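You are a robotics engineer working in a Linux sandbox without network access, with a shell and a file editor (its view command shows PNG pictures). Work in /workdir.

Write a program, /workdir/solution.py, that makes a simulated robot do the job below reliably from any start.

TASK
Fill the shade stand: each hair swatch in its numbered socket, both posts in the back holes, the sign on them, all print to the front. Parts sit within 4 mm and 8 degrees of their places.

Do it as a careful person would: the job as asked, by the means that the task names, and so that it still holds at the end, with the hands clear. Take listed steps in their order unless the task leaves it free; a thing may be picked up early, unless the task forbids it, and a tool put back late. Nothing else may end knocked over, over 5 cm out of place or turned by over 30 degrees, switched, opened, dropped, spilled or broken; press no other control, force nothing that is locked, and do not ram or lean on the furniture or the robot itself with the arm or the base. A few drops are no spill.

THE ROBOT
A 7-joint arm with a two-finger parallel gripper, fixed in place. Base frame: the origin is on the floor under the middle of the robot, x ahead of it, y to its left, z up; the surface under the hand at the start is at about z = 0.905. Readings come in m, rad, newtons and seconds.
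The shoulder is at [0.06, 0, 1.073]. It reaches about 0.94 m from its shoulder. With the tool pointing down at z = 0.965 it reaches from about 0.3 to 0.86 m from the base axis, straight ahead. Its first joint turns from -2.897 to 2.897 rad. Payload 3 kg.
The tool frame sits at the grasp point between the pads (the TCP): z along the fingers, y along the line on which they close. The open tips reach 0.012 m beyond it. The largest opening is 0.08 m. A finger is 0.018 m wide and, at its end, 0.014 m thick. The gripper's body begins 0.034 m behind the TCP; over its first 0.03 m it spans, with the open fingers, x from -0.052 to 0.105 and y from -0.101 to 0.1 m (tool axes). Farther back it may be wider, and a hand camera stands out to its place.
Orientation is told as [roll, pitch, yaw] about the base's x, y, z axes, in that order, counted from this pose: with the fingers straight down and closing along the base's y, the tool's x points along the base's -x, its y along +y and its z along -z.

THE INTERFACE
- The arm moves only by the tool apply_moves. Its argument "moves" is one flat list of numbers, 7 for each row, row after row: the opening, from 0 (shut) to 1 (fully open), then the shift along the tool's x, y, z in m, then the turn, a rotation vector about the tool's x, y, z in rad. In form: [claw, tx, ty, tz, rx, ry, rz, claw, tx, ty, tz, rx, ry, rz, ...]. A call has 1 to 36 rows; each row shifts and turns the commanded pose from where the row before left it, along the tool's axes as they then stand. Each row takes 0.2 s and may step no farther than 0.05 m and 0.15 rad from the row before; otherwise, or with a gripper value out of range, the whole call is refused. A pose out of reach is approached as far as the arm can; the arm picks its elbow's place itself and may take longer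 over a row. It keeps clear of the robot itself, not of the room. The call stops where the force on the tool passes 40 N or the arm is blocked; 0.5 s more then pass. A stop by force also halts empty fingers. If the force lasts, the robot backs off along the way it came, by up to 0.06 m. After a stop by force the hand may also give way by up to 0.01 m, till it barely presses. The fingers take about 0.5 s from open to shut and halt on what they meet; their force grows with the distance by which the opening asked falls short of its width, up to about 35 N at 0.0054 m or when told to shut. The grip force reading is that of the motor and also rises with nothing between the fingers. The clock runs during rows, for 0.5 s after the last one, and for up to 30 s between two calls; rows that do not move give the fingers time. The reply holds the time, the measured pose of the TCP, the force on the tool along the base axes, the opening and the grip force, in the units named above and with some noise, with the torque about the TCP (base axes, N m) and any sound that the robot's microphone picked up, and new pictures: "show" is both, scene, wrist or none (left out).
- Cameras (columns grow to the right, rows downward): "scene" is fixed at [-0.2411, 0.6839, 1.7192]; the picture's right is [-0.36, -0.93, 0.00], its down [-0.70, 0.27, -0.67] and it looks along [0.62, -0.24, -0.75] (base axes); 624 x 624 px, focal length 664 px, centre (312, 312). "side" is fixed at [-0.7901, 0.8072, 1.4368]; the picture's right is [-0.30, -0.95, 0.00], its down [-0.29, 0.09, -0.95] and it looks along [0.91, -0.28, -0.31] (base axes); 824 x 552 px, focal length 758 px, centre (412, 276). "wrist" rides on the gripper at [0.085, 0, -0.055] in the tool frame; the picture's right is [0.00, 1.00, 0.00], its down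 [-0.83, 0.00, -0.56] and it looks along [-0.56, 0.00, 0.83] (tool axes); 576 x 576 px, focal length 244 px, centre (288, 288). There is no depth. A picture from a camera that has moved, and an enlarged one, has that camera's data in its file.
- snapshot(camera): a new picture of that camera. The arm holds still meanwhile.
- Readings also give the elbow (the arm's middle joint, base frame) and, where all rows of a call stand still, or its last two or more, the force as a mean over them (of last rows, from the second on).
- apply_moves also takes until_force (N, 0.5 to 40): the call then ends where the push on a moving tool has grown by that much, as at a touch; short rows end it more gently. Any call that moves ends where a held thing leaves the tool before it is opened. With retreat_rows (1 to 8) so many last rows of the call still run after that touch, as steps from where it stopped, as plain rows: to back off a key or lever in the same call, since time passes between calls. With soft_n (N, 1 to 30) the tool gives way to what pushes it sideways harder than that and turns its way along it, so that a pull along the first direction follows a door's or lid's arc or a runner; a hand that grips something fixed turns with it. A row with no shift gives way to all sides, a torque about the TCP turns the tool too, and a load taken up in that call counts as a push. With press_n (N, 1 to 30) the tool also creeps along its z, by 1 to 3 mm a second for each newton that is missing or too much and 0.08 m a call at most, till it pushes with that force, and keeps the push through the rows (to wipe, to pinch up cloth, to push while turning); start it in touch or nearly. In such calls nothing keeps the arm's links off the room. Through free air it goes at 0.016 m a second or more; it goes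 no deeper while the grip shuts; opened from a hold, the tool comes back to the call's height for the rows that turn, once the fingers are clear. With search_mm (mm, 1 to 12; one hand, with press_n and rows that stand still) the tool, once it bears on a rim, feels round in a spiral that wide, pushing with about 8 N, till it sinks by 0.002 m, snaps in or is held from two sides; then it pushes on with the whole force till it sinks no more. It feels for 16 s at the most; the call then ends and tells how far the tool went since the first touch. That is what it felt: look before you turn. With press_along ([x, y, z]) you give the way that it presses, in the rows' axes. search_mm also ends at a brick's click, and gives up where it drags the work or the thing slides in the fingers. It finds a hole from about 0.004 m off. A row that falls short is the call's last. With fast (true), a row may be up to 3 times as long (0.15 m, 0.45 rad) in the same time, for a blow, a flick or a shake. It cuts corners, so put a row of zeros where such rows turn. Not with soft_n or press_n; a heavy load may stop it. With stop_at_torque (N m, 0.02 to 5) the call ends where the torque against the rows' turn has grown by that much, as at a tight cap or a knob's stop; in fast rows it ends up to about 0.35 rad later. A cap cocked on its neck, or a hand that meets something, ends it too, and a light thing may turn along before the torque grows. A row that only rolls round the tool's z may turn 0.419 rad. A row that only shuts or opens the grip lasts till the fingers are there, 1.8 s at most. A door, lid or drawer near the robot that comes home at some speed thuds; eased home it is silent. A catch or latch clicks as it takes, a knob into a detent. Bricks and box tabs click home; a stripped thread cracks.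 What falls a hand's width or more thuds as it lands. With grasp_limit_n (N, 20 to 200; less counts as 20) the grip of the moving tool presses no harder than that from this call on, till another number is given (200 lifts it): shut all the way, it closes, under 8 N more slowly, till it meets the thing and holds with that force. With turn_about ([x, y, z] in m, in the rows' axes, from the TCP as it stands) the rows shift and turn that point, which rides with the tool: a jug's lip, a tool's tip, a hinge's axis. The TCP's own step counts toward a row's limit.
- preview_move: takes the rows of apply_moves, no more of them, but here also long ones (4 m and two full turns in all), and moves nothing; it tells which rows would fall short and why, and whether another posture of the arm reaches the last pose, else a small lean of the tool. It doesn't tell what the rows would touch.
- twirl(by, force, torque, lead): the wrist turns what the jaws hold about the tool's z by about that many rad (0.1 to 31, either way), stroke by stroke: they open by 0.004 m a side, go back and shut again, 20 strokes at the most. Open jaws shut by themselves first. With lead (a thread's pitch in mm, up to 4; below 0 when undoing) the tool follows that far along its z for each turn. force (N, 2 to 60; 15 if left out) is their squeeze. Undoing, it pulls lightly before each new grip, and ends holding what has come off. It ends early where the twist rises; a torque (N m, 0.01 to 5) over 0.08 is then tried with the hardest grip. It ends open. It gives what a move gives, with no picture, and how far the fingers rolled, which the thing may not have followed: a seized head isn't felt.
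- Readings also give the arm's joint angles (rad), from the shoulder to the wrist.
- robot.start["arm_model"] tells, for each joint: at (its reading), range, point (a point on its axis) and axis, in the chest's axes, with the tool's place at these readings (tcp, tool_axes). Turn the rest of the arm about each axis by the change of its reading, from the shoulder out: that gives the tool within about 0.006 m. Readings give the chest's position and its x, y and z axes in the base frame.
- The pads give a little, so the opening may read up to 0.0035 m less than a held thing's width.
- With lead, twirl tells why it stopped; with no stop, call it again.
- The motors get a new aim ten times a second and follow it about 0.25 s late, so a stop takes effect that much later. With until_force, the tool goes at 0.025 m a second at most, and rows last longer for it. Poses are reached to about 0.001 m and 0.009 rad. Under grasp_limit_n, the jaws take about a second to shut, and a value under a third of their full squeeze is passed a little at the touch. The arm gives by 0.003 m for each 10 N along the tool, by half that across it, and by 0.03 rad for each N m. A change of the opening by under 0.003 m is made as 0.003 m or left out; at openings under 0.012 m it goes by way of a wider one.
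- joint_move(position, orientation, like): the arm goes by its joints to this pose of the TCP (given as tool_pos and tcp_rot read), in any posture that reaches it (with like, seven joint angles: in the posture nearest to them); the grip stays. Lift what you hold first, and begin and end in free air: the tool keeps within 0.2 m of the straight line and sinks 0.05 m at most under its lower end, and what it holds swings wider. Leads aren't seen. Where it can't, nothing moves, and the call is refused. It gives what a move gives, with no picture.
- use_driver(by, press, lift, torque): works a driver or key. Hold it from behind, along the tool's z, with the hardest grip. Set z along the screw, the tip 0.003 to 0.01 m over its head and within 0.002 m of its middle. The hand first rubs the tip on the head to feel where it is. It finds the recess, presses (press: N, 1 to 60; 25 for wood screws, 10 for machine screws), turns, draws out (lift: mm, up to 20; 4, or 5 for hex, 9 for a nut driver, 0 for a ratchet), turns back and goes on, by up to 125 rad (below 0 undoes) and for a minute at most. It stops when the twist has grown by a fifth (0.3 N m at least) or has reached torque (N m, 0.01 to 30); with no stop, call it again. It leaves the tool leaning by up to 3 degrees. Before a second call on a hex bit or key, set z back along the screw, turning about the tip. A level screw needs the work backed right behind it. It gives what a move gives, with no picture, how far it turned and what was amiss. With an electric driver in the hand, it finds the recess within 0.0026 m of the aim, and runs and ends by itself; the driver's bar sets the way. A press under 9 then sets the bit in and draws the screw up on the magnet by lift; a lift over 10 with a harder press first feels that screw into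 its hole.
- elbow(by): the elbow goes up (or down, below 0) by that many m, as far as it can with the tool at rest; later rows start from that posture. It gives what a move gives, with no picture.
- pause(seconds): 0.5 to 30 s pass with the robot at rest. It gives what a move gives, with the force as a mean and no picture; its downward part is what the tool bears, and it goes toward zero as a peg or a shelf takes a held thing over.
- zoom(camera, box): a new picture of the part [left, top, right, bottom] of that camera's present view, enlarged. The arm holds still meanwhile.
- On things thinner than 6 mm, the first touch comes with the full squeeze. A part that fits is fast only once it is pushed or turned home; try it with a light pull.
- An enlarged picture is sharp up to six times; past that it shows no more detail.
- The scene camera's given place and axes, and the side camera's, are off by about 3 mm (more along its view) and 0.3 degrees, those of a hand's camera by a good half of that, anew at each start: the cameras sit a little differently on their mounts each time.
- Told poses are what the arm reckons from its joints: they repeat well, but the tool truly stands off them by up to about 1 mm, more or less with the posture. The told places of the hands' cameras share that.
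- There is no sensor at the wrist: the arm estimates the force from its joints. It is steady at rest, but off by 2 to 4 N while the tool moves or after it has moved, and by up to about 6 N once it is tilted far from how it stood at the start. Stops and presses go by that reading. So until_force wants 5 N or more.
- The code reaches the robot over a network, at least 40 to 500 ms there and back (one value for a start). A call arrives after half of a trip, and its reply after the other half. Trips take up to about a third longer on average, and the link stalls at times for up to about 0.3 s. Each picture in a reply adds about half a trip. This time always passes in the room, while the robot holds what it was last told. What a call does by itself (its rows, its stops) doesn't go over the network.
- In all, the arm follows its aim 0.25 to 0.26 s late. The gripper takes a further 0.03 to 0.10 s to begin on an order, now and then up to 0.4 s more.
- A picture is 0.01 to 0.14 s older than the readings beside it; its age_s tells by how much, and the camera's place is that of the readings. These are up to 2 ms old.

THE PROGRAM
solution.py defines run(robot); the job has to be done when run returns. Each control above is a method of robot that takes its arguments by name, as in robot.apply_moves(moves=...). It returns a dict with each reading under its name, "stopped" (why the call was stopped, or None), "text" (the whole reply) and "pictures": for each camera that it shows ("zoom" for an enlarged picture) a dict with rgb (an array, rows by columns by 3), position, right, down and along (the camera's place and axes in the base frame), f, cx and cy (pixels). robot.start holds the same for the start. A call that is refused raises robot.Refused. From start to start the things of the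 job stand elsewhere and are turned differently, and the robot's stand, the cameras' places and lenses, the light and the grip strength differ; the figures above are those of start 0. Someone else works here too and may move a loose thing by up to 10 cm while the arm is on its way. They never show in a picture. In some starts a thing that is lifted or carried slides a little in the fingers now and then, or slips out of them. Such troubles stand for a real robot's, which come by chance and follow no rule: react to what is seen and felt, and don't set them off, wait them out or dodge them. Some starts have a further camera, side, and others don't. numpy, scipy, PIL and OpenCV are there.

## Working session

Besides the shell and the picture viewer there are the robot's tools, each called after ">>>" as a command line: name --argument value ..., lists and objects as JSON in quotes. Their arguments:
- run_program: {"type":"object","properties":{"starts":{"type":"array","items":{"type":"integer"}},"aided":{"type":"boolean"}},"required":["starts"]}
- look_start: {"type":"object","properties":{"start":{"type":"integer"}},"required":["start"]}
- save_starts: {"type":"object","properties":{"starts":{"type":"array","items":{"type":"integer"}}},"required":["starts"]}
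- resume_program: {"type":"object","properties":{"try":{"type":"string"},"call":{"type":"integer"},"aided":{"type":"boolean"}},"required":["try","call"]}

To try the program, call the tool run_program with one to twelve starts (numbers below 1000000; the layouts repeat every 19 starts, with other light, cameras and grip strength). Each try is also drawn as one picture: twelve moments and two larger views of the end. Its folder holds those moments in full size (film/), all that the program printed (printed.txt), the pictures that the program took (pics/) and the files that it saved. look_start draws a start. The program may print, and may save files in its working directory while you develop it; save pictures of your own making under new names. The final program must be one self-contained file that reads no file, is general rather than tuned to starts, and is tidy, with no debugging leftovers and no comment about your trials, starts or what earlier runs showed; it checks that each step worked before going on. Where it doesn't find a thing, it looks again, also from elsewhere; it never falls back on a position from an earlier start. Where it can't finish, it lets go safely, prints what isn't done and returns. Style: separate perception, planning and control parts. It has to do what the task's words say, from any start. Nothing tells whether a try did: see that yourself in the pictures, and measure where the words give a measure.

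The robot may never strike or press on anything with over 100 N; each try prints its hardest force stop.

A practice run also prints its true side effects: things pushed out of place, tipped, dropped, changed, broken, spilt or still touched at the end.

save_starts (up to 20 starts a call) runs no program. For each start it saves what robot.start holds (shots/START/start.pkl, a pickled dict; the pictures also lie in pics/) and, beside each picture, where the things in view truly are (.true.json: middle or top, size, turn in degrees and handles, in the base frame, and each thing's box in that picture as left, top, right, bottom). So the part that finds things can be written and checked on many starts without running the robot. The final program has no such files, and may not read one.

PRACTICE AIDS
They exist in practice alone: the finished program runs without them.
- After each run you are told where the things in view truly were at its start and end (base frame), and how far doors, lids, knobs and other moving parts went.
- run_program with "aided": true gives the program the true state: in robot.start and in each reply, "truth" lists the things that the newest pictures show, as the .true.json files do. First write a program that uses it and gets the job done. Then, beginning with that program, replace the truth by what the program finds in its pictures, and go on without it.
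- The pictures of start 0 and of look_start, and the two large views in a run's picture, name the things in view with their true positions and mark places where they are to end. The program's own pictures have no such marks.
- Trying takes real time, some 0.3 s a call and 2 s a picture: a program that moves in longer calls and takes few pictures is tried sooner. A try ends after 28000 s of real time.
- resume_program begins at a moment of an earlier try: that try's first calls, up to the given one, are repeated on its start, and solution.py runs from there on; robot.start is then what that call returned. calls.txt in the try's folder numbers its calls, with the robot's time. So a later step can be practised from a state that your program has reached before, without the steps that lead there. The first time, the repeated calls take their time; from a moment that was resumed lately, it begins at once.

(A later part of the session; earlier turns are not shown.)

```bash
cd /workdir; cat src/e_print.py src/h_plan.py
```

```text
def face_picture(view, where, across, up, size, pitch=0.25 * MM):
    """The grey picture of a flat patch around the origin of `where`, seen square on."""
    columns, rows = (np.arange(-length / 2, length / 2, pitch) for length in size)
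    points = columns[None, :, None] * across - rows[:, None, None] * up
    return sample(view.rgb, view.project(apply(where, points))).mean(-1)


def front_picture(view, kind, where):
    face = kind.face
    return face_picture(view, where @ pose(face.centre), X, Z, 2 * face.half[::2])


def bears_print(picture):
    low, high = np.percentile(cv2.GaussianBlur(picture, (0, 0), 1.5), (4, 96))
    return high - low > 0.4 * high + 10


def glyph(picture, dark):
    """The print in a picture as a unit vector that is free of its place, size and contrast."""
    ink = cv2.GaussianBlur(picture, (0, 0), 1.0) * (-1 if dark else 1)
    ink = cv2.morphologyEx(ink, cv2.MORPH_TOPHAT, np.ones((35, 35) if dark else (45, 45)))
    full = max(np.percentile(ink, 97), 1)
    ink = ramp(ink, 0.3 * full, full).astype(np.float32) + 1e-6
    moments = cv2.moments(ink)
    centre = np.array([moments["m10"], moments["m01"]]) / moments["m00"]
    spread = np.sqrt(np.array([moments["mu20"], moments["mu02"]]) / moments["m00"])
    ticks = np.linspace(-2.3, 2.3, 32)
    even = sample(np.pad(ink, 1), np.stack(np.meshgrid(ticks, ticks), -1) * spread + centre + 1.5)
    even = cv2.GaussianBlur(even, (0, 0), 1.0).ravel()
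    return unit(even - even.mean())


def socket_numerals(views, stand):
    """The numeral in front of each socket of the stand, from the view most nearly above it."""
    numerals = []
    for spot in NUMERALS:
        where = stand @ pose(spot)
        view = min(views, key=lambda view: np.linalg.norm(view.eye - where[:3, 3]))
        numerals.append(glyph(face_picture(view, where, X, Y, (22 * MM, 15 * MM)), dark=False))
    return numerals


def match_numbers(prints, numerals):
    """For the glyphs that were read on each clip: the socket with that numeral, and their likeness."""
    likeness = np.array([np.mean(glyphs, 0) for glyphs in prints]) @ np.array(numerals).T
    clips, sockets = linear_sum_assignment(-likeness)
    return [(clip, socket, likeness[clip, socket]) for clip, socket in zip(clips, sockets)]

# ======================================================================================
# Planning
# ======================================================================================

TOOL_DOWN = pose(turn=np.pi * Y)
SHOULDER = np.array([0.06, 0, 1.073])
ROLL_MIDDLE, ROLL_FREEDOM = -45 * DEG, 150 * DEG
STEEPEST_LEAN = 52 * DEG
FULL_OPENING = 0.08


def upright_tool(position, yaw, pitch=0.0):
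    """The tool pointing down with its camera on the side opposite to the heading `yaw`."""
    return pose(position, yaw * Z) @ TOOL_DOWN @ pose(turn=pitch * Y)


def lean_of(tool):
    return np.arccos(np.clip(-tool[..., 2, 2], -1, 1))


def flange_of(tool):
    """The end of the arm as seen from the shoulder; like the next ones, it also takes a stack of poses."""
    return tool[..., :3, 3] - 0.207 * tool[..., :3, 2] - SHOULDER


def bearing_of(tool):
    flange = flange_of(tool)
    return np.arctan2(flange[..., 1], flange[..., 0])


def roll_of(tool):
    """About how far the last joint stands from the middle of its range."""
    turn = tool @ TOOL_DOWN
    heading = np.arctan2(turn[..., 1, 0] - turn[..., 0, 1], turn[..., 0, 0] + turn[..., 1, 1])
    return wrapped(bearing_of(tool) - heading - ROLL_MIDDLE)


def within_reach(tool, slack=0):
    """Whether the arm gets there with ease; with a slack of 1, whether it just gets there."""
    axis, flange = tool[..., :3, 2], flange_of(tool)
    outward = unit(flange - axis * (flange * axis).sum(-1, keepdims=True))
    stretch = np.linalg.norm(flange - 0.088 * outward, axis=-1)
    return ((0.21 - 0.01 * slack < stretch) & (stretch < 0.7 + 0.008 * slack)
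            & (lean_of(tool) < STEEPEST_LEAN + 10 * DEG * slack) & (abs(roll_of(tool)) < ROLL_FREEDOM + 10 * DEG * slack))


def between(start, end, share):
    turned = start @ pose(turn=share * turn_of(inverse(start) @ end))
    return moved(turned, share * (end - start)[:3, 3])


def subdivide(waypoints, shift, turn):
    """The path through the waypoints in steps no longer than these."""
    path = [waypoints[0]]
    for start, end in itertools.pairwise(waypoints):
        distance, angle = gap(start, end)
        count = int(np.ceil(max(distance / shift, angle / turn) - 1e-6))
        path += [between(start, end, (step + 1) / count) for step in range(count)]
    return path


def halfway(start, end):
    """The pose between the two for which the last joint takes the way that its range allows."""
    turn = bearing_of(end) - roll_of(end) - bearing_of(start) + roll_of(start)
    first, second = start.copy(), end.copy()
    first[:3, :3] = pose(turn=turn / 2 * Z)[:3, :3] @ start[:3, :3]
    second[:3, :3] = pose(turn=-turn / 2 * Z)[:3, :3] @ end[:3, :3]
    return between(first, second, 0.5)


def hand_gap(opening, tools, solid):
    """The gap between the solid and the empty hand, for one pose of the tool or a stack of them."""
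    return Solid([(hand_shape(opening), np.eye(4))]).clearance(solid, tools)


def crossing(start, end):
    """Waypoints from one pose to the other, drawn in toward the shoulder as far as the arm's reach demands."""
    ends = [start, halfway(start, end), end]
    for inward in (0, 0.04, 0.08, 0.14):
        way = [moved(tool, -inward * unit(flange_of(tool) * (1, 1, 0))) for tool in ends]
        way = [start, *way, end] if inward else way
        if within_reach(np.array(subdivide(way, 30 * MM, 0.1)), 1).all():
            return way
    return None


def route(start, goal, opening, solid, margin, floor=0.0, cargo=()):
    """The lowest way up, across and down that keeps the margin; None if there is none in reach.

    `cargo` lists shapes that ride with the tool, with their poses in its frame.
    """
    load = Solid([(hand_shape(opening), np.eye(4)), *cargo])
    for height in max(min(start[2, 3], goal[2, 3]), floor) + np.arange(0, 0.3, 0.008):
        up, over = (raised(end, max(height - end[2, 3], 0)) for end in (start, goal))
        if load.clearance(solid, np.array([up, over])).min() >= margin:
            across = crossing(up, over)
            if across is None:
                return None
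            if load.clearance(solid, np.array(subdivide(across, 15 * MM, 0.1))).min() >= margin:
                ends = subdivide([start, up], 15 * MM, 0.1)[1:] + subdivide([over, goal], 15 * MM, 0.1)
                least = min(0.5 * MM, hand_gap(opening, start, solid))
                return across + [goal] if hand_gap(opening, np.array(ends), solid).min() >= least else None
    return None


def viewing_poses(eye, target, heading, mount, opening, solid):
    """Poses of the tool that show the target from near the eye, the most fitting first."""
    inward = unit((SHOULDER - eye) * (1, 1, 0))
    options = itertools.product((0, 30, 60, 100, 150), (0, 30, 70), (0, -45, 45, -90, 90, -135, 135, 180),
                                (0, -12, 12, -24, 24, -36))
    for nearer, higher, turn, pitch in sorted(
            options, key=lambda o: o[0] / 15 + o[1] / 20 + abs(o[2]) / 40 + abs(o[3]) / 12):
        tool = upright_tool((0, 0, 0), heading + turn * DEG, pitch * DEG)
        tool = moved(tool, eye + (nearer * inward + higher * Z) * MM - apply(tool, mount[:3, 3]))
        right, down, ahead = apply(inverse(tool @ mount), target)
        in_sight = abs(right) < 0.7 * ahead and -0.9 * ahead < down < 0.12 * ahead
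        if in_sight and within_reach(tool) and hand_gap(opening, tool, solid) > 25 * MM:
            yield tool


class Grip:
    """A way to hold a part: its pose in the tool frame, known to `doubt` mm, and its width between the fingers."""

    def __init__(self, held, width, doubt=1):
        self.held, self.width, self.doubt = held, width, doubt

    def tool_for(self, where):
        return where @ inverse(self.held)


# A pose to set a part down in, and how deep it sinks into its mate on the way there.
Goal = collections.namedtuple("Goal", "pose depth")
# How a part is moved: the grip, the opening for taking it, the tool's way from there, and the goal.
Transfer = collections.namedtuple("Transfer", "grip opening take way goal")
# How a lying part is drawn aside: the tool's pose as it touches the part's top, and the shift.
Drag = collections.namedtuple("Drag", "part touch shift")
Move = collections.namedtuple("Move", "part goals")
HANDY = 5.5  # the highest cost of a transfer with a nearly upright hand and room to spare
PLAYS = np.array([24, 16, 10, 6, 34, 44, 56]) * MM  # how much wider than a part the fingers open
MARGINS, MARGIN_COSTS = np.array([1, 3, 7]) * MM, np.array([np.inf, 6, 2.5, 0])


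@functools.cache
def grips_of(kind, upright):
    """All grips for a standing or a fallen part, with their costs and the tool's poses on the part."""
    grips, costs, takes = [], [], []
    steepest = 50 if upright else 130
    for (rank, height), turn, pitch, aside, tip in itertools.product(
            enumerate(kind.heights), kind.turns, np.arange(-steepest, steepest + 1, 5) * DEG,
            (0, 4, -4, 6.5, -6.5, 8.5, -8.5, 11, -11), kind.tips):
        bite = 10.5 * abs(np.sin(pitch)) + 9 * abs(np.cos(pitch)) - abs(aside)  # of the pads, past its middle
        if bite >= 1:
            sideways = abs(np.sin(turn)) > 0.5
            width = kind.width_at(height, X if sideways else Y)
            tool = upright_tool(apply(pose(turn=turn * Z), (aside * MM, 0, height)), turn, pitch)
            edge = pose(-np.sign(tip) * width / 2 * Y)  # the closing fingers tip the part over this edge
            grips.append(Grip(inverse(tool), width))
            liking = rank + 6 * sideways + 3 * (turn == 0) if upright else abs(height - kind.shape.centre[2]) / (15 * MM)
            costs.append(liking + abs(aside) / 2 + 3 * max(5 - bite, 0))
            takes.append(edge @ pose(turn=tip * X) @ inverse(edge) @ tool)
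    return grips, np.array(costs), np.array(takes)


def margin_cost(gaps):
    return MARGIN_COSTS[np.searchsorted(MARGINS, gaps, side="right")]


def approach_of(tool):
    """Where the last stretch to a grip begins: above it, in the plane between the fingers."""
    return moved(tool, 42 * MM * unit(Z - tool[..., :3, 1] * tool[..., 2:3, 1]))


def best_openings(tools, wanted, width, own, solid):
    """For each pose of the tool: the opening that is clearest of the part `own` and all else, and its cost."""
    openings, costs = np.full(len(tools), width + PLAYS.min()), np.full(len(tools), np.inf)
    for play in PLAYS:
        opening, left = min(width + play, FULL_OPENING), np.nonzero(wanted & (costs > 0))[0]
        left = left[hand_gap(opening, tools[left], own) >= min(play / 4, 4 * MM)]
        left = left[margin_cost(hand_gap(opening, tools[left], solid)) < costs[left]]
        cost = margin_cost(np.minimum(*(hand_gap(opening, end, solid) for end in (tools[left], approach_of(tools[left])))))
        openings[left[cost < costs[left]]] = opening
        costs[left] = np.minimum(cost, costs[left])
    return openings, costs


def carrying_route(part, grip, start, goal, solid):
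    """The way from the tool pose `start` to the goal, or None if the part cannot be put there."""
    put = grip.tool_for(goal.pose)
    if not within_reach(put) or hand_gap(grip.width + 6 * MM, put, solid) < 0.5 * MM:
        return None
    for sag in (25 * MM, 5 * MM):  # room for the part to slide down in the fingers
        cargo = [(part.shape, grip.held), (part.shape, inverse(put) @ raised(goal.pose, -sag))]
        way = route(start, put, grip.width, solid, 10 * MM, cargo=cargo)
        if way:
            return way
    return None


def transfers(scene, part, goals, dearest=np.inf):
    """Ways to take the part and bring it to one of the goals, the handiest first."""
    if not goals:
        return
    solid, own = scene.solid(but=part), Solid([(part.shape, part.pose)])
    grips, costs, takes = grips_of(part.kind, part.is_upright)
    takes = np.concatenate([part.pose @ same @ takes for same in part.kind.alike])
    grips, costs = grips * len(part.kind.alike), np.tile(costs, len(part.kind.alike))
    costs = costs + lean_of(takes) / (10 * DEG) + abs(roll_of(takes)) / (90 * DEG)
    for failed in part.failed_takes:
        costs += 3 * (np.abs(apply(takes, 0.04 * np.eye(3)) - apply(failed, 0.04 * np.eye(3))).max((1, 2)) < 10 * MM)
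    usable = np.nonzero(within_reach(takes) & within_reach(raised(approach_of(takes), 10 * MM)) & (costs < dearest))[0]
    widths, options = np.array([grips[index].width for index in usable]), []
    for width in np.unique(widths):
        chosen = usable[widths == width]
        puts = np.array([goal.pose for goal in goals])[:, None] @ inverse(np.array([grips[index].held for index in chosen]))
        in_reach = within_reach(puts)
        openings, taking = best_openings(takes[chosen], in_reach.any(0), width, own, solid)
        for rank in range(len(goals)):
            fits = np.nonzero(in_reach[rank] & np.isfinite(taking))[0]
            index, put = chosen[fits], puts[rank, fits]
            total = costs[index] + np.maximum(taking[fits], margin_cost(hand_gap(width + 6 * MM, put, solid)))
            total += 1.5 * np.maximum(lean_of(put) - lean_of(takes[index]), 0) / (10 * DEG) + rank / 50
            options += [(total[i], index[i], openings[fits[i]], rank) for i in np.argsort(total)[:12] if total[i] < dearest]
    for _, index, opening, rank in sorted(options):
        way = carrying_route(part, grips[index], takes[index], goals[rank], solid)
        if way:
            yield Transfer(grips[index], opening, takes[index], way, goals[rank])


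def free_goals(scene, part, goals):
    """The goals that no other part is in the way of; the sign is meant to meet the posts."""
    others = [(other.shape, other.pose) for other in scene.parts if other is not part
              and other.pose is not None and (part.kind, other.kind, scene.is_home(other)) != (SIGN, POST, True)]
    return [goal for goal in goals if not others or Solid([(part.shape, goal.pose)]).clearance(Solid(others)) > MM]


def home_goals(scene, part):
    return free_goals(scene, part, [Goal(scene.stand @ pose(part.seat), part.kind.depth)])


def slot_goals(scene, part):
    """The empty slots of the holders, the nearest first; the sign can stand on their ridges."""
    goals = [Goal(holder @ pose(slot, turn * Z), 0 if part.kind is SIGN else SLOT_DEPTH)
             for holder in scene.holders for slot in SLOTS_FOR[part.kind] for turn in (0, np.pi)]
    return free_goals(scene, part, sorted(goals, key=lambda goal: gap(goal.pose, part.last_seen)[0]))


def spare_goals(scene, part):
    """Empty slots of the holders, then empty seats of the stand, where the part can wait."""
    seats = [Goal(scene.stand @ pose(seat, turn * Z), part.kind.depth)
             for seat in SEATS_FOR[part.kind] for turn in (0, np.pi)]
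    return slot_goals(scene, part) + free_goals(scene, part, seats)


def laid_flat(part):
    """The part's pose when it lies flat at the origin, along the y axis, with the same side up as now."""
    lying = max((pose(turn=np.pi / 2 * X) @ pose(turn=roll * DEG * Z) for roll in range(0, 360, 90)),
                key=lambda turned: turned[2] @ part.pose[2]) @ pose(-part.shape.centre)
    return raised(lying, -apply(lying, part.shape.corners)[:, 2].min())


def lying_goals(scene, part):
    """A pose on a holder or on the free counter from which a fallen part can be stood up."""
    spots = [scene.counter @ pose((x * MM, y * MM, 0), yaw * DEG * Z)
             for x in range(-480, 481, 60) for y in (-120, -55, 10) for yaw in range(0, 360, 45)]
    spots += [holder @ pose((0, y * MM, RIDGE_Z), yaw * DEG * Z) for holder in scene.holders for y, yaw in RESTS]
    spots.sort(key=lambda spot: gap(spot, part.pose)[0] - 4 * min((inverse(scene.counter) @ spot)[1, 3], -55 * MM))
    lying = np.array(spots) @ laid_flat(part)
    gaps = Solid([(part.shape, np.eye(4))]).clearance(Solid(scene.things(but=part)), raised(lying, MM))
    roomy = np.where(lying[:, 2, 3] > TABLE_Z + RIDGE_Z, gaps > 0, (gaps > 25 * MM) & (scene.beyond_free_strip(part, lying) < 0))
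    tried = []
    for transfer in transfers(scene, part, [Goal(where, 0) for where in lying[roomy]]):
        if not any(goal is transfer.goal for goal in tried):
            tried.append(transfer.goal)
            with part.imagined_at(transfer.goal.pose):
                if can_move(scene, part, slot_goals(scene, part)):
                    return [transfer.goal]
    return []


def can_move(scene, part, goals, dearest=np.inf):
    return next(transfers(scene, part, goals, dearest), None) is not None


def drags(scene, part):
    """Ways to draw a low-lying part with the shut fingers to where they can get round it, the shortest first."""
    if apply(part.pose, part.shape.corners)[:, 2].min() > TABLE_Z + 8 * MM:
        return
    solid, things = scene.solid(but=part), Solid(scene.things(but=part))
    ways = np.array([(np.cos(angle), np.sin(angle), 0) for angle in np.arange(0, 360, 5) * DEG])
    shifts = np.arange(0, 260, 10)[:, None, None] * MM * ways
    moves = poses(shifts.reshape(-1, 3), np.zeros((shifts.size // 3, 3))).reshape(*shifts.shape[:2], 4, 4)
    gaps = Solid([(part.shape, raised(part.pose, 3 * MM))]).clearance(things, moves)
    beyond = scene.beyond_free_strip(part, moves @ part.pose)
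    passable = np.logical_and.accumulate((gaps > min(gaps[0, 0], 0) - MM) & (beyond < max(beyond[0, 0], 0) + MM))
    spot, along = apply(part.pose, part.shape.centre), np.arctan2(*part.pose[1::-1, 2])
    takes = moves[passable][:, None] @ np.array(
        [upright_tool((*spot[:2], TABLE_Z + 14 * MM), along + turn) for turn in (0, np.pi)])
    roomy = np.zeros_like(passable)
    roomy[passable] = ((hand_gap(46 * MM, takes, things) > 6 * MM) & within_reach(takes)).any(1)
    touches = np.array([upright_tool(apply(pose(spot, along * Z), (0, aside * MM, 30 * MM)), along + turn * DEG, pitch * DEG)
                        for aside in (0, 5, -5) for turn in range(0, 360, 30) for pitch in (0, 15, -15, 30, -30)])
    for _ in range(30):
        touches = raised(touches, -np.maximum(hand_gap(0, touches, Solid([(part.shape, part.pose)])), 0)[:, None] / 2)
    ends = []
    for step, way in zip(*np.nonzero(roomy[2:] & roomy[1:-1])):
        shift, paths = shifts[step + 2, way], moves[:step + 3, way, None] @ touches
        if all(np.linalg.norm(shift - end) > 25 * MM for end in ends):
            paths = np.concatenate([paths, raised(paths[[0, -1]], 40 * MM)])
            costs = np.where(within_reach(paths), margin_cost(hand_gap(0, paths, solid)), np.inf).max(0)
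            costs += lean_of(touches) / (10 * DEG) + abs(roll_of(touches)) / (90 * DEG)
            costs += np.linalg.norm(touches[:, :2, 3] - spot[:2], axis=1) / (3 * MM)
            if np.isfinite(costs.min()):
                ends.append(shift)
                yield Drag(part, touches[costs.argmin()], shift)


def elsewhere(part, goals):
    return [goal for goal in goals if gap(goal.pose, part.pose)[0] > 20 * MM]


def handy_home_move(scene, part):
    goals = home_goals(scene, part)
    return can_move(scene, part, goals, HANDY) and Move(part, goals)


def home_move(scene, part):
    goals = home_goals(scene, part)
    return can_move(scene, part, goals) and Move(part, goals)


def relay_move(scene, part):
    """Moves a standing part to a spare seat from which it can get home."""
    for goal in elsewhere(part, spare_goals(scene, part)):
        with part.imagined_at(goal.pose):
            helps = home_move(scene, part)
        if helps and can_move(scene, part, [goal]):
            return Move(part, [goal])
    return None


def standing_move(scene, part):
    """Stands a fallen part up in a slot of a holder, or else in any seat."""
    return next((Move(part, goals) for goals in (slot_goals(scene, part), spare_goals(scene, part))
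                 if can_move(scene, part, goals)), None)


def laying_move(scene, part):
    goals = lying_goals(scene, part)
    return goals and Move(part, goals)


def dragging_move(scene, part):
    """Draws a fallen part to where it can be picked up."""
    for drag in itertools.islice(drags(scene, part), 5):
        with part.imagined_at(dragged_pose(drag)):
            if standing_move(scene, part) or laying_move(scene, part):
                return drag
    return None


def dragged_pose(drag):
    part = drag.part
    middle, heading = apply(part.pose, part.shape.centre) + drag.shift, np.arctan2(*part.pose[1::-1, 2])
    return pose((*middle[:2], TABLE_Z), (heading + np.pi / 2) * Z) @ laid_flat(part)


def parking_move(scene, part):
    """Moves a post to another slot, after which the part is handy to take."""
    for post in scene.of_kind(POST):
        if post is part or post.tries > 2 or post.pose is None or scene.is_home(post) or gap(post.pose, part.pose)[0] > 0.15:
            continue
        for goal in elsewhere(post, slot_goals(scene, post)):
            with post.imagined_at(goal.pose):
                helps = handy_home_move(scene, part)
            if helps and can_move(scene, post, [goal], HANDY):
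                return Move(post, [goal])
    return None


def clearing_move(scene, part):
    """Moves a standing part that keeps the hand from this one, or from its seat, to a far slot."""
    spots = [apply(part.pose, part.shape.centre)] + [apply(scene.stand, part.seat)] * part.is_upright
    next_steps = [home_move] if part.is_upright else [standing_move, laying_move, dragging_move]

    def distance(other, where):
        return other.shape.distance(apply(inverse(where), np.array(spots))).min()

    def helps(blockers):
        with contextlib.ExitStack() as stack:
            for blocker in blockers:
                stack.enter_context(blocker.imagined_at(None))
            return any(step(scene, part) for step in next_steps)

    blockers = [other for other in scene.parts if other is not part and other.pose is not None
                and other.is_upright and other.tries < 4 and distance(other, other.pose) < 0.11]
    if not blockers or not helps(blockers):
        return None
    for blocker in sorted(blockers, key=lambda other: -distance(other, other.pose)):
        if helps([other for other in blockers if other is not blocker]):
            blockers.remove(blocker)
    for blocker in blockers:
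        goals = [goal for goal in slot_goals(scene, blocker) if distance(blocker, goal.pose) > 0.13]
        if can_move(scene, blocker, goals):
            blocker.makes_way_for = part
            return Move(blocker, goals)
    return None


def next_move(scene, parts):
    """The next move or drag that helps all these parts get home; None if there is none."""
    fallen = [part for part in parts if not part.is_upright]

    def waits(part):  # at home it would be in the hand's way to the socket before it, or to another part
        before = [other for other in parts if other.kind is part.kind is SWATCH
                  and other.seat[0] == part.seat[0] and other.seat[1] < part.seat[1]]
        beside = [other for other in fallen if other.shape.distance(apply(inverse(other.pose) @ scene.stand, part.seat)) < 0.1]
        return bool(before or beside) or part.makes_way_for in parts

    ready = [part for part in parts if part.is_upright and not waits(part)]
    waiting = [part for part in parts if part.is_upright and waits(part)]
    for move_of, group in (
            (standing_move, fallen), (handy_home_move, ready), (parking_move, ready), (home_move, ready),
            (laying_move, fallen), (dragging_move, fallen), (relay_move, ready), (clearing_move, fallen + ready),
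            (handy_home_move, waiting), (parking_move, waiting), (home_move, waiting), (relay_move, waiting)):
        for part in group:
            move = move_of(scene, part)
            if move:
                return move
    return None
```

```bash
cd /workdir; cat src/m_arm.py src/n_scout.py
```

```text
# ======================================================================================
# Control
# ======================================================================================

CRUISE, CARRY, CREEP = 40 * MM, 20 * MM, 4 * MM  # path per row


class Setback(Exception):
    """A step did not work."""


class Arm:
    """Moves the tool to poses in the base frame and keeps the latest readings."""

    def __init__(self, robot):
        self.robot, self.reading = robot, robot.start
        self.opening = min(self.width, FULL_OPENING)

    @property
    def tool(self):
        turn = Rotation.from_euler("xyz", self.reading["tcp_rot"]).as_rotvec()
        return pose(self.reading["tool_pos"], turn) @ TOOL_DOWN

    @property
    def width(self):
        return self.reading["width"]

    def call(self, control, **arguments):
        try:
            return getattr(self.robot, control)(**arguments)
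        except self.robot.Refused as refusal:
            raise Setback(f"the robot refused {control} ({refusal})") from refusal

    def rows(self, path):
        steps = [inverse(start) @ end for start, end in itertools.pairwise(path)]
        return np.ravel([[self.opening / FULL_OPENING, *step[:3, 3], *turn_of(step)] for step in steps]).tolist()

    def send(self, path, **guard):
        self.reading = self.call("apply_moves", moves=self.rows(path), **guard)
        return self.reading["stopped"]

    def can_follow(self, waypoints):
        path = subdivide([self.tool] + list(waypoints), 0.25, 0.8)
        return len(path) < 2 or "would fall short" not in self.call("preview_move", moves=self.rows(path))

    def follow(self, waypoints, step=CRUISE, within=2.5 * MM, **guard):
        """Goes through the waypoints; tells whether it got to the last one without being stopped."""
        path = subdivide([self.tool] + list(waypoints), step, 0.04 + 2.4 * step)
        for first in range(0, len(path) - 1, 36):
            part = path[first:first + 37]
            if self.send(part, **guard) or not near(self.tool, part[-1], 15 * MM, 0.1):
                return False
        for _ in range(2):
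            if not near(self.tool, path[-1], within, 12 * within) and self.send([self.tool, path[-1]], **guard):
                return False
        return near(self.tool, path[-1], 4 * MM, 0.05)

    def set_opening(self, opening):
        self.opening = opening
        self.send([self.tool] * 2)

    def press_down(self, force, shift=(0, 0, 0), **search):
        """Presses straight down, through a shift if any, and takes the push off; returns the tool's lowest height."""
        path = [moved(self.tool, np.multiply(share, shift)) for share in np.linspace(0, 1, 37 if any(shift) else 11)]
        self.send(path, press_n=force, press_along=(-Z @ self.tool[:3, :3]).tolist(), **search)
        height, push = self.tool[2, 3], self.reading["contact_force"][2]
        if push > 5:
            self.send([self.tool, raised(self.tool, (push - 3) * 0.4 * MM)])
        return min(height, self.tool[2, 3])

    def raise_elbow(self):
        """Brings the elbow back up if it has swung to one side."""
        if abs(self.reading["joint angles"][2]) > 0.6:
            with contextlib.suppress(Setback):
                self.reading = self.call("elbow", by=0.2)


class Eyes:
    """Takes pictures and turns them into views."""

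    def __init__(self, arm):
        self.arm, pictures = arm, arm.reading["pictures"]
        self.cameras = {name: Camera() for name in pictures}
        self.first = {name: View(picture, self.cameras[name]) for name, picture in pictures.items()}
        self.mount = inverse(arm.tool) @ self.first["wrist"].told
        for view in self.first.values():
            colour_features(view)

    def look(self, at=None, margin=15, name="wrist"):
        """A new view; with points `at`, one that is enlarged to just show them."""
        whole = self.first[name]
        if at is None:
            picture = self.arm.call("snapshot", camera=name)["pictures"][name]
        else:
            if name == "wrist":
                whole = whole.from_elsewhere(self.arm.tool @ self.mount)
            picture = self.arm.call("zoom", camera=name, box=zoom_box(whole, at, margin))["pictures"]["zoom"]
        view = View(picture, self.cameras[name])
        tool = view.told @ inverse(self.mount) if name == "wrist" else self.arm.tool
        view.hand = (hand_shape(self.arm.width), tool)
        return view


def zoom_box(view, points, margin):
    pixels = np.clip(view.project(points), 0, view.size)
    low, high = pixels.min(0) - margin, pixels.max(0) + margin
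    size = view.size * np.clip(((high - low) / view.size).max(), 1 / 6, 1)
    corner = np.clip((low + high - size) / 2, 0, view.size - size)
    return [int(round(value)) for value in (*corner, *(corner + size))]


class Scout:
    """Carries the hand's camera about and keeps the scene up to date."""

    def __init__(self, arm, eyes, scene):
        self.arm, self.eyes, self.scene = arm, eyes, scene
        self.numerals = None

    def go(self, goal, margin=20 * MM, further=()):
        """Takes the empty hand to the pose, over everything, if the arm can get there and `further` from there."""
        opening, solid = max(self.arm.opening, self.arm.width), self.scene.solid()
        for floor in (TABLE_Z + 0.15, 0):
            way = route(self.arm.tool, goal, opening, solid, margin, floor)
            if way and self.arm.can_follow(way + list(further)):
                if not self.arm.follow(way):
                    raise Setback("the empty hand was stopped on its way")
                return True
        return False

    def view(self, where, eye, heading, shape=None, margin=15, target=(0, 0, 0)):
        """A view from about `eye`, given with the heading in the frame `where`, filled by the shape."""
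        self.arm.raise_elbow()
        target = apply(where, np.array(target) * MM if shape is None else shape.centre)
        options = viewing_poses(apply(where, np.array(eye) * MM), target, yaw_of(where) + heading * DEG,
                                self.eyes.mount, self.arm.opening, self.scene.solid())
        if not any(self.go(tool) for tool in itertools.islice(options, 12)):
            raise Setback("no place to look from is in reach")
        return self.eyes.look(shape and apply(where, shape.corners), margin)

    def views_of(self, where, low, high, eyes):
        """Views of the room between two corners (mm), from those of the eyes and headings that are in reach."""
        region, views = Shape([Box(*zip(low, high))], piece=1000), []
        for eye, heading in eyes:
            with contextlib.suppress(Setback):
                views.append(self.view(where, eye, heading, region, 0))
        if len(views) < 2:
            raise Setback("too few places to look from are in reach")
        return views

    def sweep(self, width, forward):
        return [self.view(self.scene.counter, (x, -forward, 370), 90, target=(x, -forward, 0))
                for x in (-width, 0, width)]

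    def survey(self):
        """Finds the stand, the holders and all parts, and gives each part its seat."""
        scene = self.scene
        self.find_stand()
        for width, forward in ((250, 110), (380, 60), (150, 170)):
            views = self.sweep(width, forward)
            for guess in find_standing(HOLDER, views, scene.stand[:3, 3], 0.7, 6, yaw_of(scene.stand)):
                if len(scene.of_kind(SWATCH)) < len(SOCKETS) and scene.has_room_for(HOLDER, guess):
                    self.read_holder(guess)
            if not scene.of_kind(SIGN):
                sign = Part(SIGN, scene.stand)
                if self.find_sign(sign, views, 0.6):
                    sign.seat = SIGN_SEAT
                    scene.parts.append(sign)
            if len(scene.of_kind(SWATCH)) == len(SOCKETS) and scene.of_kind(SIGN):
                break
        scene.surveyed = True
        posts = sorted(scene.of_kind(POST), key=lambda post: (inverse(scene.stand) @ post.pose)[0, 3])
        for post, hole, side in zip(posts, POST_HOLES, ("left", "right")):
            post.name, post.seat = f"{side} post", hole
        self.number_swatches()

    def number_swatches(self):
        """Gives each swatch the socket with its number; a print that is in doubt is read again."""
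        swatches = self.scene.of_kind(SWATCH)
        for attempt in range(2):
            for index, socket, likeness in match_numbers([swatch.prints for swatch in swatches], self.numerals):
                swatch = swatches[index]
                swatch.name, swatch.seat = f"swatch {socket + 1}", SOCKETS[socket]
                if likeness < 0.6 and attempt == 0 and swatch.pose is not None:
                    self.read_front(swatch)
        self.scene.parts = sorted((part for part in self.scene.parts if part.seat is not None),
                                  key=lambda part: tuple(part.seat[::-1] * (part.kind is SIGN, 1, 1)))

    def find_stand(self):
        views, home = [self.eyes.first["scene"], self.eyes.first["wrist"]], self.arm.tool
        for swing in (0, 30, -25):
            if swing:
                self.arm.follow([pose(turn=swing * DEG * Z) @ home])
                views = [self.eyes.look(name=name) for name in self.eyes.cameras]
            for guess in find_standing(STAND, views, TABLE_Z * Z, 0.9, 2):
                with contextlib.suppress(Setback):
                    return self.measure_stand(guess)
        raise Setback("the stand was not found")

    def measure_stand(self, guess):
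        """Measures the stand, calibrates the hand's camera on it and reads its numerals."""
        scene, camera = self.scene, self.eyes.cameras["wrist"]
        scene.stand, scene.counter, camera.offset = guess, guess, np.eye(4)
        above = self.view(guess, (0, -110, 370), 90, STAND, 60)
        match = fit(STAND, guess, [above], (15, 15, 0, 0, 0, 3), (16, 10, 5, 3))
        if match.share > 0.3:
            scene.stand = match.pose
            views = [self.view(scene.stand, eye, heading, STAND) for eye, heading in (
                ((-92, -70, 260), 90), ((0, -70, 260), 90), ((92, -70, 260), 90), ((0, -170, 250), 90),
                ((150, -20, 235), 180), ((30, -10, 235), 180), ((50, 50, 260), 225))]
            for reaches in ((10, 7, 4, 2, 1, 1), (5, 3, 2, 1, 1)):
                match = calibrate(camera, views, scene.stand, reaches)
                if match.share > 0.55 and match.weakest > 0.35:
                    scene.stand = scene.counter = match.pose
                    self.numerals = socket_numerals(views[:3], scene.stand)
                    return
        raise Setback("this is not the stand")

    def measure_holder(self, guess):
        """The holder's exact pose, or None, and the views that show it."""
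        views = [self.view(guess, eye, 90, HOLDER, 25) for eye in ((0, -60, 290), (0, -170, 232))]
        for reaches in ((12, 8, 4, 2), (3, 1)):
            filling = [(SWATCH.shape, guess @ pose(slot)) for slot in SLOTS]
            guess, share, *_ = fit(HOLDER, guess, views, (10, 10, 0, 0, 0, 5), reaches, filling)
        return guess if share > 0.45 else None, views

    def read_holder(self, guess):
        """Enters the holder that stands about there, if any, and the parts in its slots."""
        holder, views = self.measure_holder(guess)
        if holder is None:
            return
        parts = []
        for slot in SLOTS:
            for kind, enough in ((SWATCH, 0.45), (POST, 0.65)):
                match = fit(kind.shape, holder @ pose(slot), views, (1, 1, 0.5, 0.5, 0.5, 1), (2, 1),
                            [(HOLDER, holder)])
                if match.share > enough:
                    parts.append(Part(kind, match.pose))
                    break
        if parts:
            self.scene.holders.append(holder)
            self.scene.parts += parts
        for part in parts:
            part.colours = colours_of(part.shape, part.pose, views)
            if part.kind is SWATCH:
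                self.read_front(part, views[1])

    def read_front(self, part, view=None):
        """Reads the print on a standing part; if it is on the other side, the pose is turned round."""
        sides = [part.pose] * (1 + (view is not None)) + [part.pose @ pose(turn=np.pi * Z)]
        for where in sides:
            view = view or self.view(where, (0, -150, 230), 90, part.shape)
            picture, view = front_picture(view, part.kind, where), None
            if bears_print(picture):
                part.pose = where
                part.prints.append(glyph(picture, dark=True))
                return
        part.prints.append(0 * self.numerals[0])

    def find_sign(self, sign, views, span):
        scene = self.scene
        centre = np.r_[sign.last_seen[:2, 3], scene.stand[2, 3]]
        for guess in find_standing(SIGN.shape, views, centre, span, 4, yaw_of(scene.stand)):
            if scene.has_room_for(SIGN.shape, guess, but=sign):
                view = self.view(guess, SIGN.eye, 90, SIGN.shape, 45)
                sign.pose = max((self.match(sign, guess @ pose(shift * MM * X), [view], 6) for shift in range(-30, 31, 10)),
                                key=merit).pose
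                if self.confirm(sign):
                    self.read_front(sign)
                    return True
        sign.pose = None
        return False

    def confirm(self, part):
        """Looks closely where the part should be, and corrects its pose if it is there."""
        if not part.is_upright:
            return self.measure(part, [part.pose])
        view = self.view(part.pose, part.kind.eye, 90 if part.kind is SIGN else 180, part.shape)
        match = self.match(part, part.pose, [view], 2.5 if part.kind is SIGN else 0.5)
        if match.is_good:
            part.pose = part.last_seen = match.pose
        return match.is_good or (part.kind is not SIGN and self.measure(part, part.pose @ LEANS))

    def measure(self, part, guesses):
        """Looks from several sides for a part that is roughly in one of these poses; tells whether it is."""
        where = pose(apply(guesses[0], part.shape.centre), yaw_of(self.scene.counter) * Z)
        corners = apply(inverse(where) @ np.array(guesses), part.shape.corners).reshape(-1, 3) / MM
        eyes = [((x, y, 180 + corners[:, 2].max()), 90) for x, y in ((-80, -30), (0, -120), (80, -30), (0, 20))]
        views = self.views_of(where, corners.min(0) - 10, corners.max(0) + 10, eyes)
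        match = fit_freely(part.shape, guesses, views, self.scene.things(but=part))
        if match.share > 0.6:
            part.pose = part.last_seen = max((match.pose @ same for same in part.kind.alike),
                                             key=lambda turned: 3 * turned[2, 2] + turned[:, 0] @ where[:, 0])
        return match.share > 0.6

    def match(self, part, where, views, doubt):
        return fit(part.shape, where, views, (doubt, doubt, 0.4, 0.4, 0.4, doubt),
                   (1 + 1.2 * doubt, 1 + 0.6 * doubt, 1.5, 1), self.scene.things(but=part))

    def glance(self, shape, where, also=()):
        """Checks, from where the hand is, that the shape is in that pose; `also` lists more that may hide it."""
        others = [thing for thing in self.scene.things() if thing[1] is not where] + list(also)
        match = fit(shape, where, [self.eyes.look()], (1, 1, 0.5, 0.3, 0.3, 1), (2, 1), others)
        if match.pieces >= 15 and match.share < 0.3:
            raise Setback("something is not where it should be")

    def glance_at(self, part):
        shape, where = self.scene.fixture_under(part, part.pose)
        self.glance(*((shape, where) if shape is HOLDER and part.is_upright else (part.shape, part.pose)))

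    def inspect(self):
        """Looks at the stand from the front: at where each part stands, and at its number."""
        scene = self.scene
        placed, doubtful = [part for part in scene.parts if scene.is_home(part)], []
        for side in (-1, 1):
            half = Shape([Box(sorted((0, 135 * side)), (-45, 55), (25, 145))], piece=1000)
            view = self.view(scene.stand, (69 * side, -170, 270), 90, half)
            for part in placed:
                if (part.seat[0] < 0) == (side < 0):
                    if part.kind is SIGN or self.match(part, part.pose, [view], 0.7).share < 0.47:
                        doubtful.append(part)
                    elif part.kind is SWATCH:
                        self.read_front(part, view)
        for part in doubtful:
            if not self.confirm(part):
                self.relocate(part)
        self.number_swatches()

    def follow(self, shape, before):
        """The present pose of the stand or a holder; if it has been moved, the parts on it have gone along."""
        scene = self.scene
        riders = [part for part in scene.parts
                  if part.pose is not None and scene.fixture_under(part, part.pose)[1] is before]
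        others = Solid([fixture for fixture in scene.fixtures() if fixture[1] is not before])

        def match(guess, views, doubt):
            load = [(part.shape, guess @ inverse(before) @ part.pose) for part in riders]
            return fit(shape, guess, views, (doubt, doubt, 0, 0, 0, doubt / 2), (1 + doubt, 1 + doubt / 2, 2, 1), load)

        def views_of(guess):
            return [self.view(guess, (x, -120, 340), 90, shape, 30) for x in (-70, 70)]

        found = match(before, views_of(before), 3)
        if not found.is_good:
            views = [self.view(before, (x, -110, 370), 90, target=(x, -110, 0)) for x in (-120, 0, 120)]
            for guess in find_standing(shape, views, before[:3, 3], 0.25, 3, yaw_of(before)):
                if not found.is_good and Solid([(shape, guess)]).clearance(others) > -8 * MM:
                    views = views_of(guess)
                    found = match(match(guess, views, 10).pose, views, 2)
        if not found.is_good or near(found.pose, before, 1.5 * MM, 0.8 * DEG):
            return before
        for part in riders:
            part.pose = part.last_seen = found.pose @ inverse(before) @ part.pose
        return found.pose

    def relocate(self, part):
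        """Finds a part again after a setback; its pose is None if it is nowhere to be seen."""
        scene = self.scene
        self.go(raised(self.arm.tool, max(TABLE_Z + 0.25 - self.arm.tool[2, 3], 0)), 0)
        scene.stand = self.follow(STAND, scene.stand)
        scene.holders = [self.follow(HOLDER, holder) for holder in scene.holders]
        if part.pose is not None and self.confirm(part):
            return
        part.pose = None
        if part.kind is SIGN:
            any(self.find_sign(part, self.sweep(*spread), 0.6) for spread in ((250, 110), (380, 60)))
        elif any(self.measure(part, guesses) for guesses in self.guesses_for(part)):
            if part.is_upright and part.kind is SWATCH:
                self.read_front(part)

    def guesses_for(self, part):
        """Sets of rough poses for a lost part: in a seat below where it was last seen, then ever farther off."""
        scene, last = self.scene, part.last_seen
        seats = [goal.pose for goal in spare_goals(scene, part)]

        def seated(where):
            seat = min(seats, key=lambda seat: np.hypot(*(seat - where)[:2, 3]) + gap(seat, where)[1] * MM, default=None)
            close = seat is not None and np.hypot(*(seat - where)[:2, 3]) < 12 * MM and where[2, 2] > 0.9
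            return list(seat @ LEANS) if close else []

        if seated(last):
            yield seated(last)
        spots = sorted((apply(scene.counter, (x, -0.04, 0)) for x in (-0.4, -0.135, 0.135, 0.4)),
                       key=lambda spot: np.linalg.norm(spot - last[:3, 3]))
        ring = [((-110 * np.cos(turn * DEG), -110 * np.sin(turn * DEG), 300), turn) for turn in range(90, 450, 72)]
        for spot in [apply(last, part.shape.centre)] + spots:
            where = pose((*spot[:2], TABLE_Z + 20 * MM), yaw_of(scene.counter) * Z)
            try:
                views = self.views_of(where, (-130, -130, -10), (130, 130, 10), ring)
            except Setback:
                continue
            found = [guess for guess, score in find_fallen(part, views, scene, spot, 0.17, 3) if score > 0.2]
            if found:
                around = [guess for guess in found if near(*(end @ pose(part.shape.centre) for end in (guess, found[0])), 0.03, 4)]
                yield around + seated(max((found[0] @ same for same in part.kind.alike), key=lambda turned: turned[2, 2]))
```

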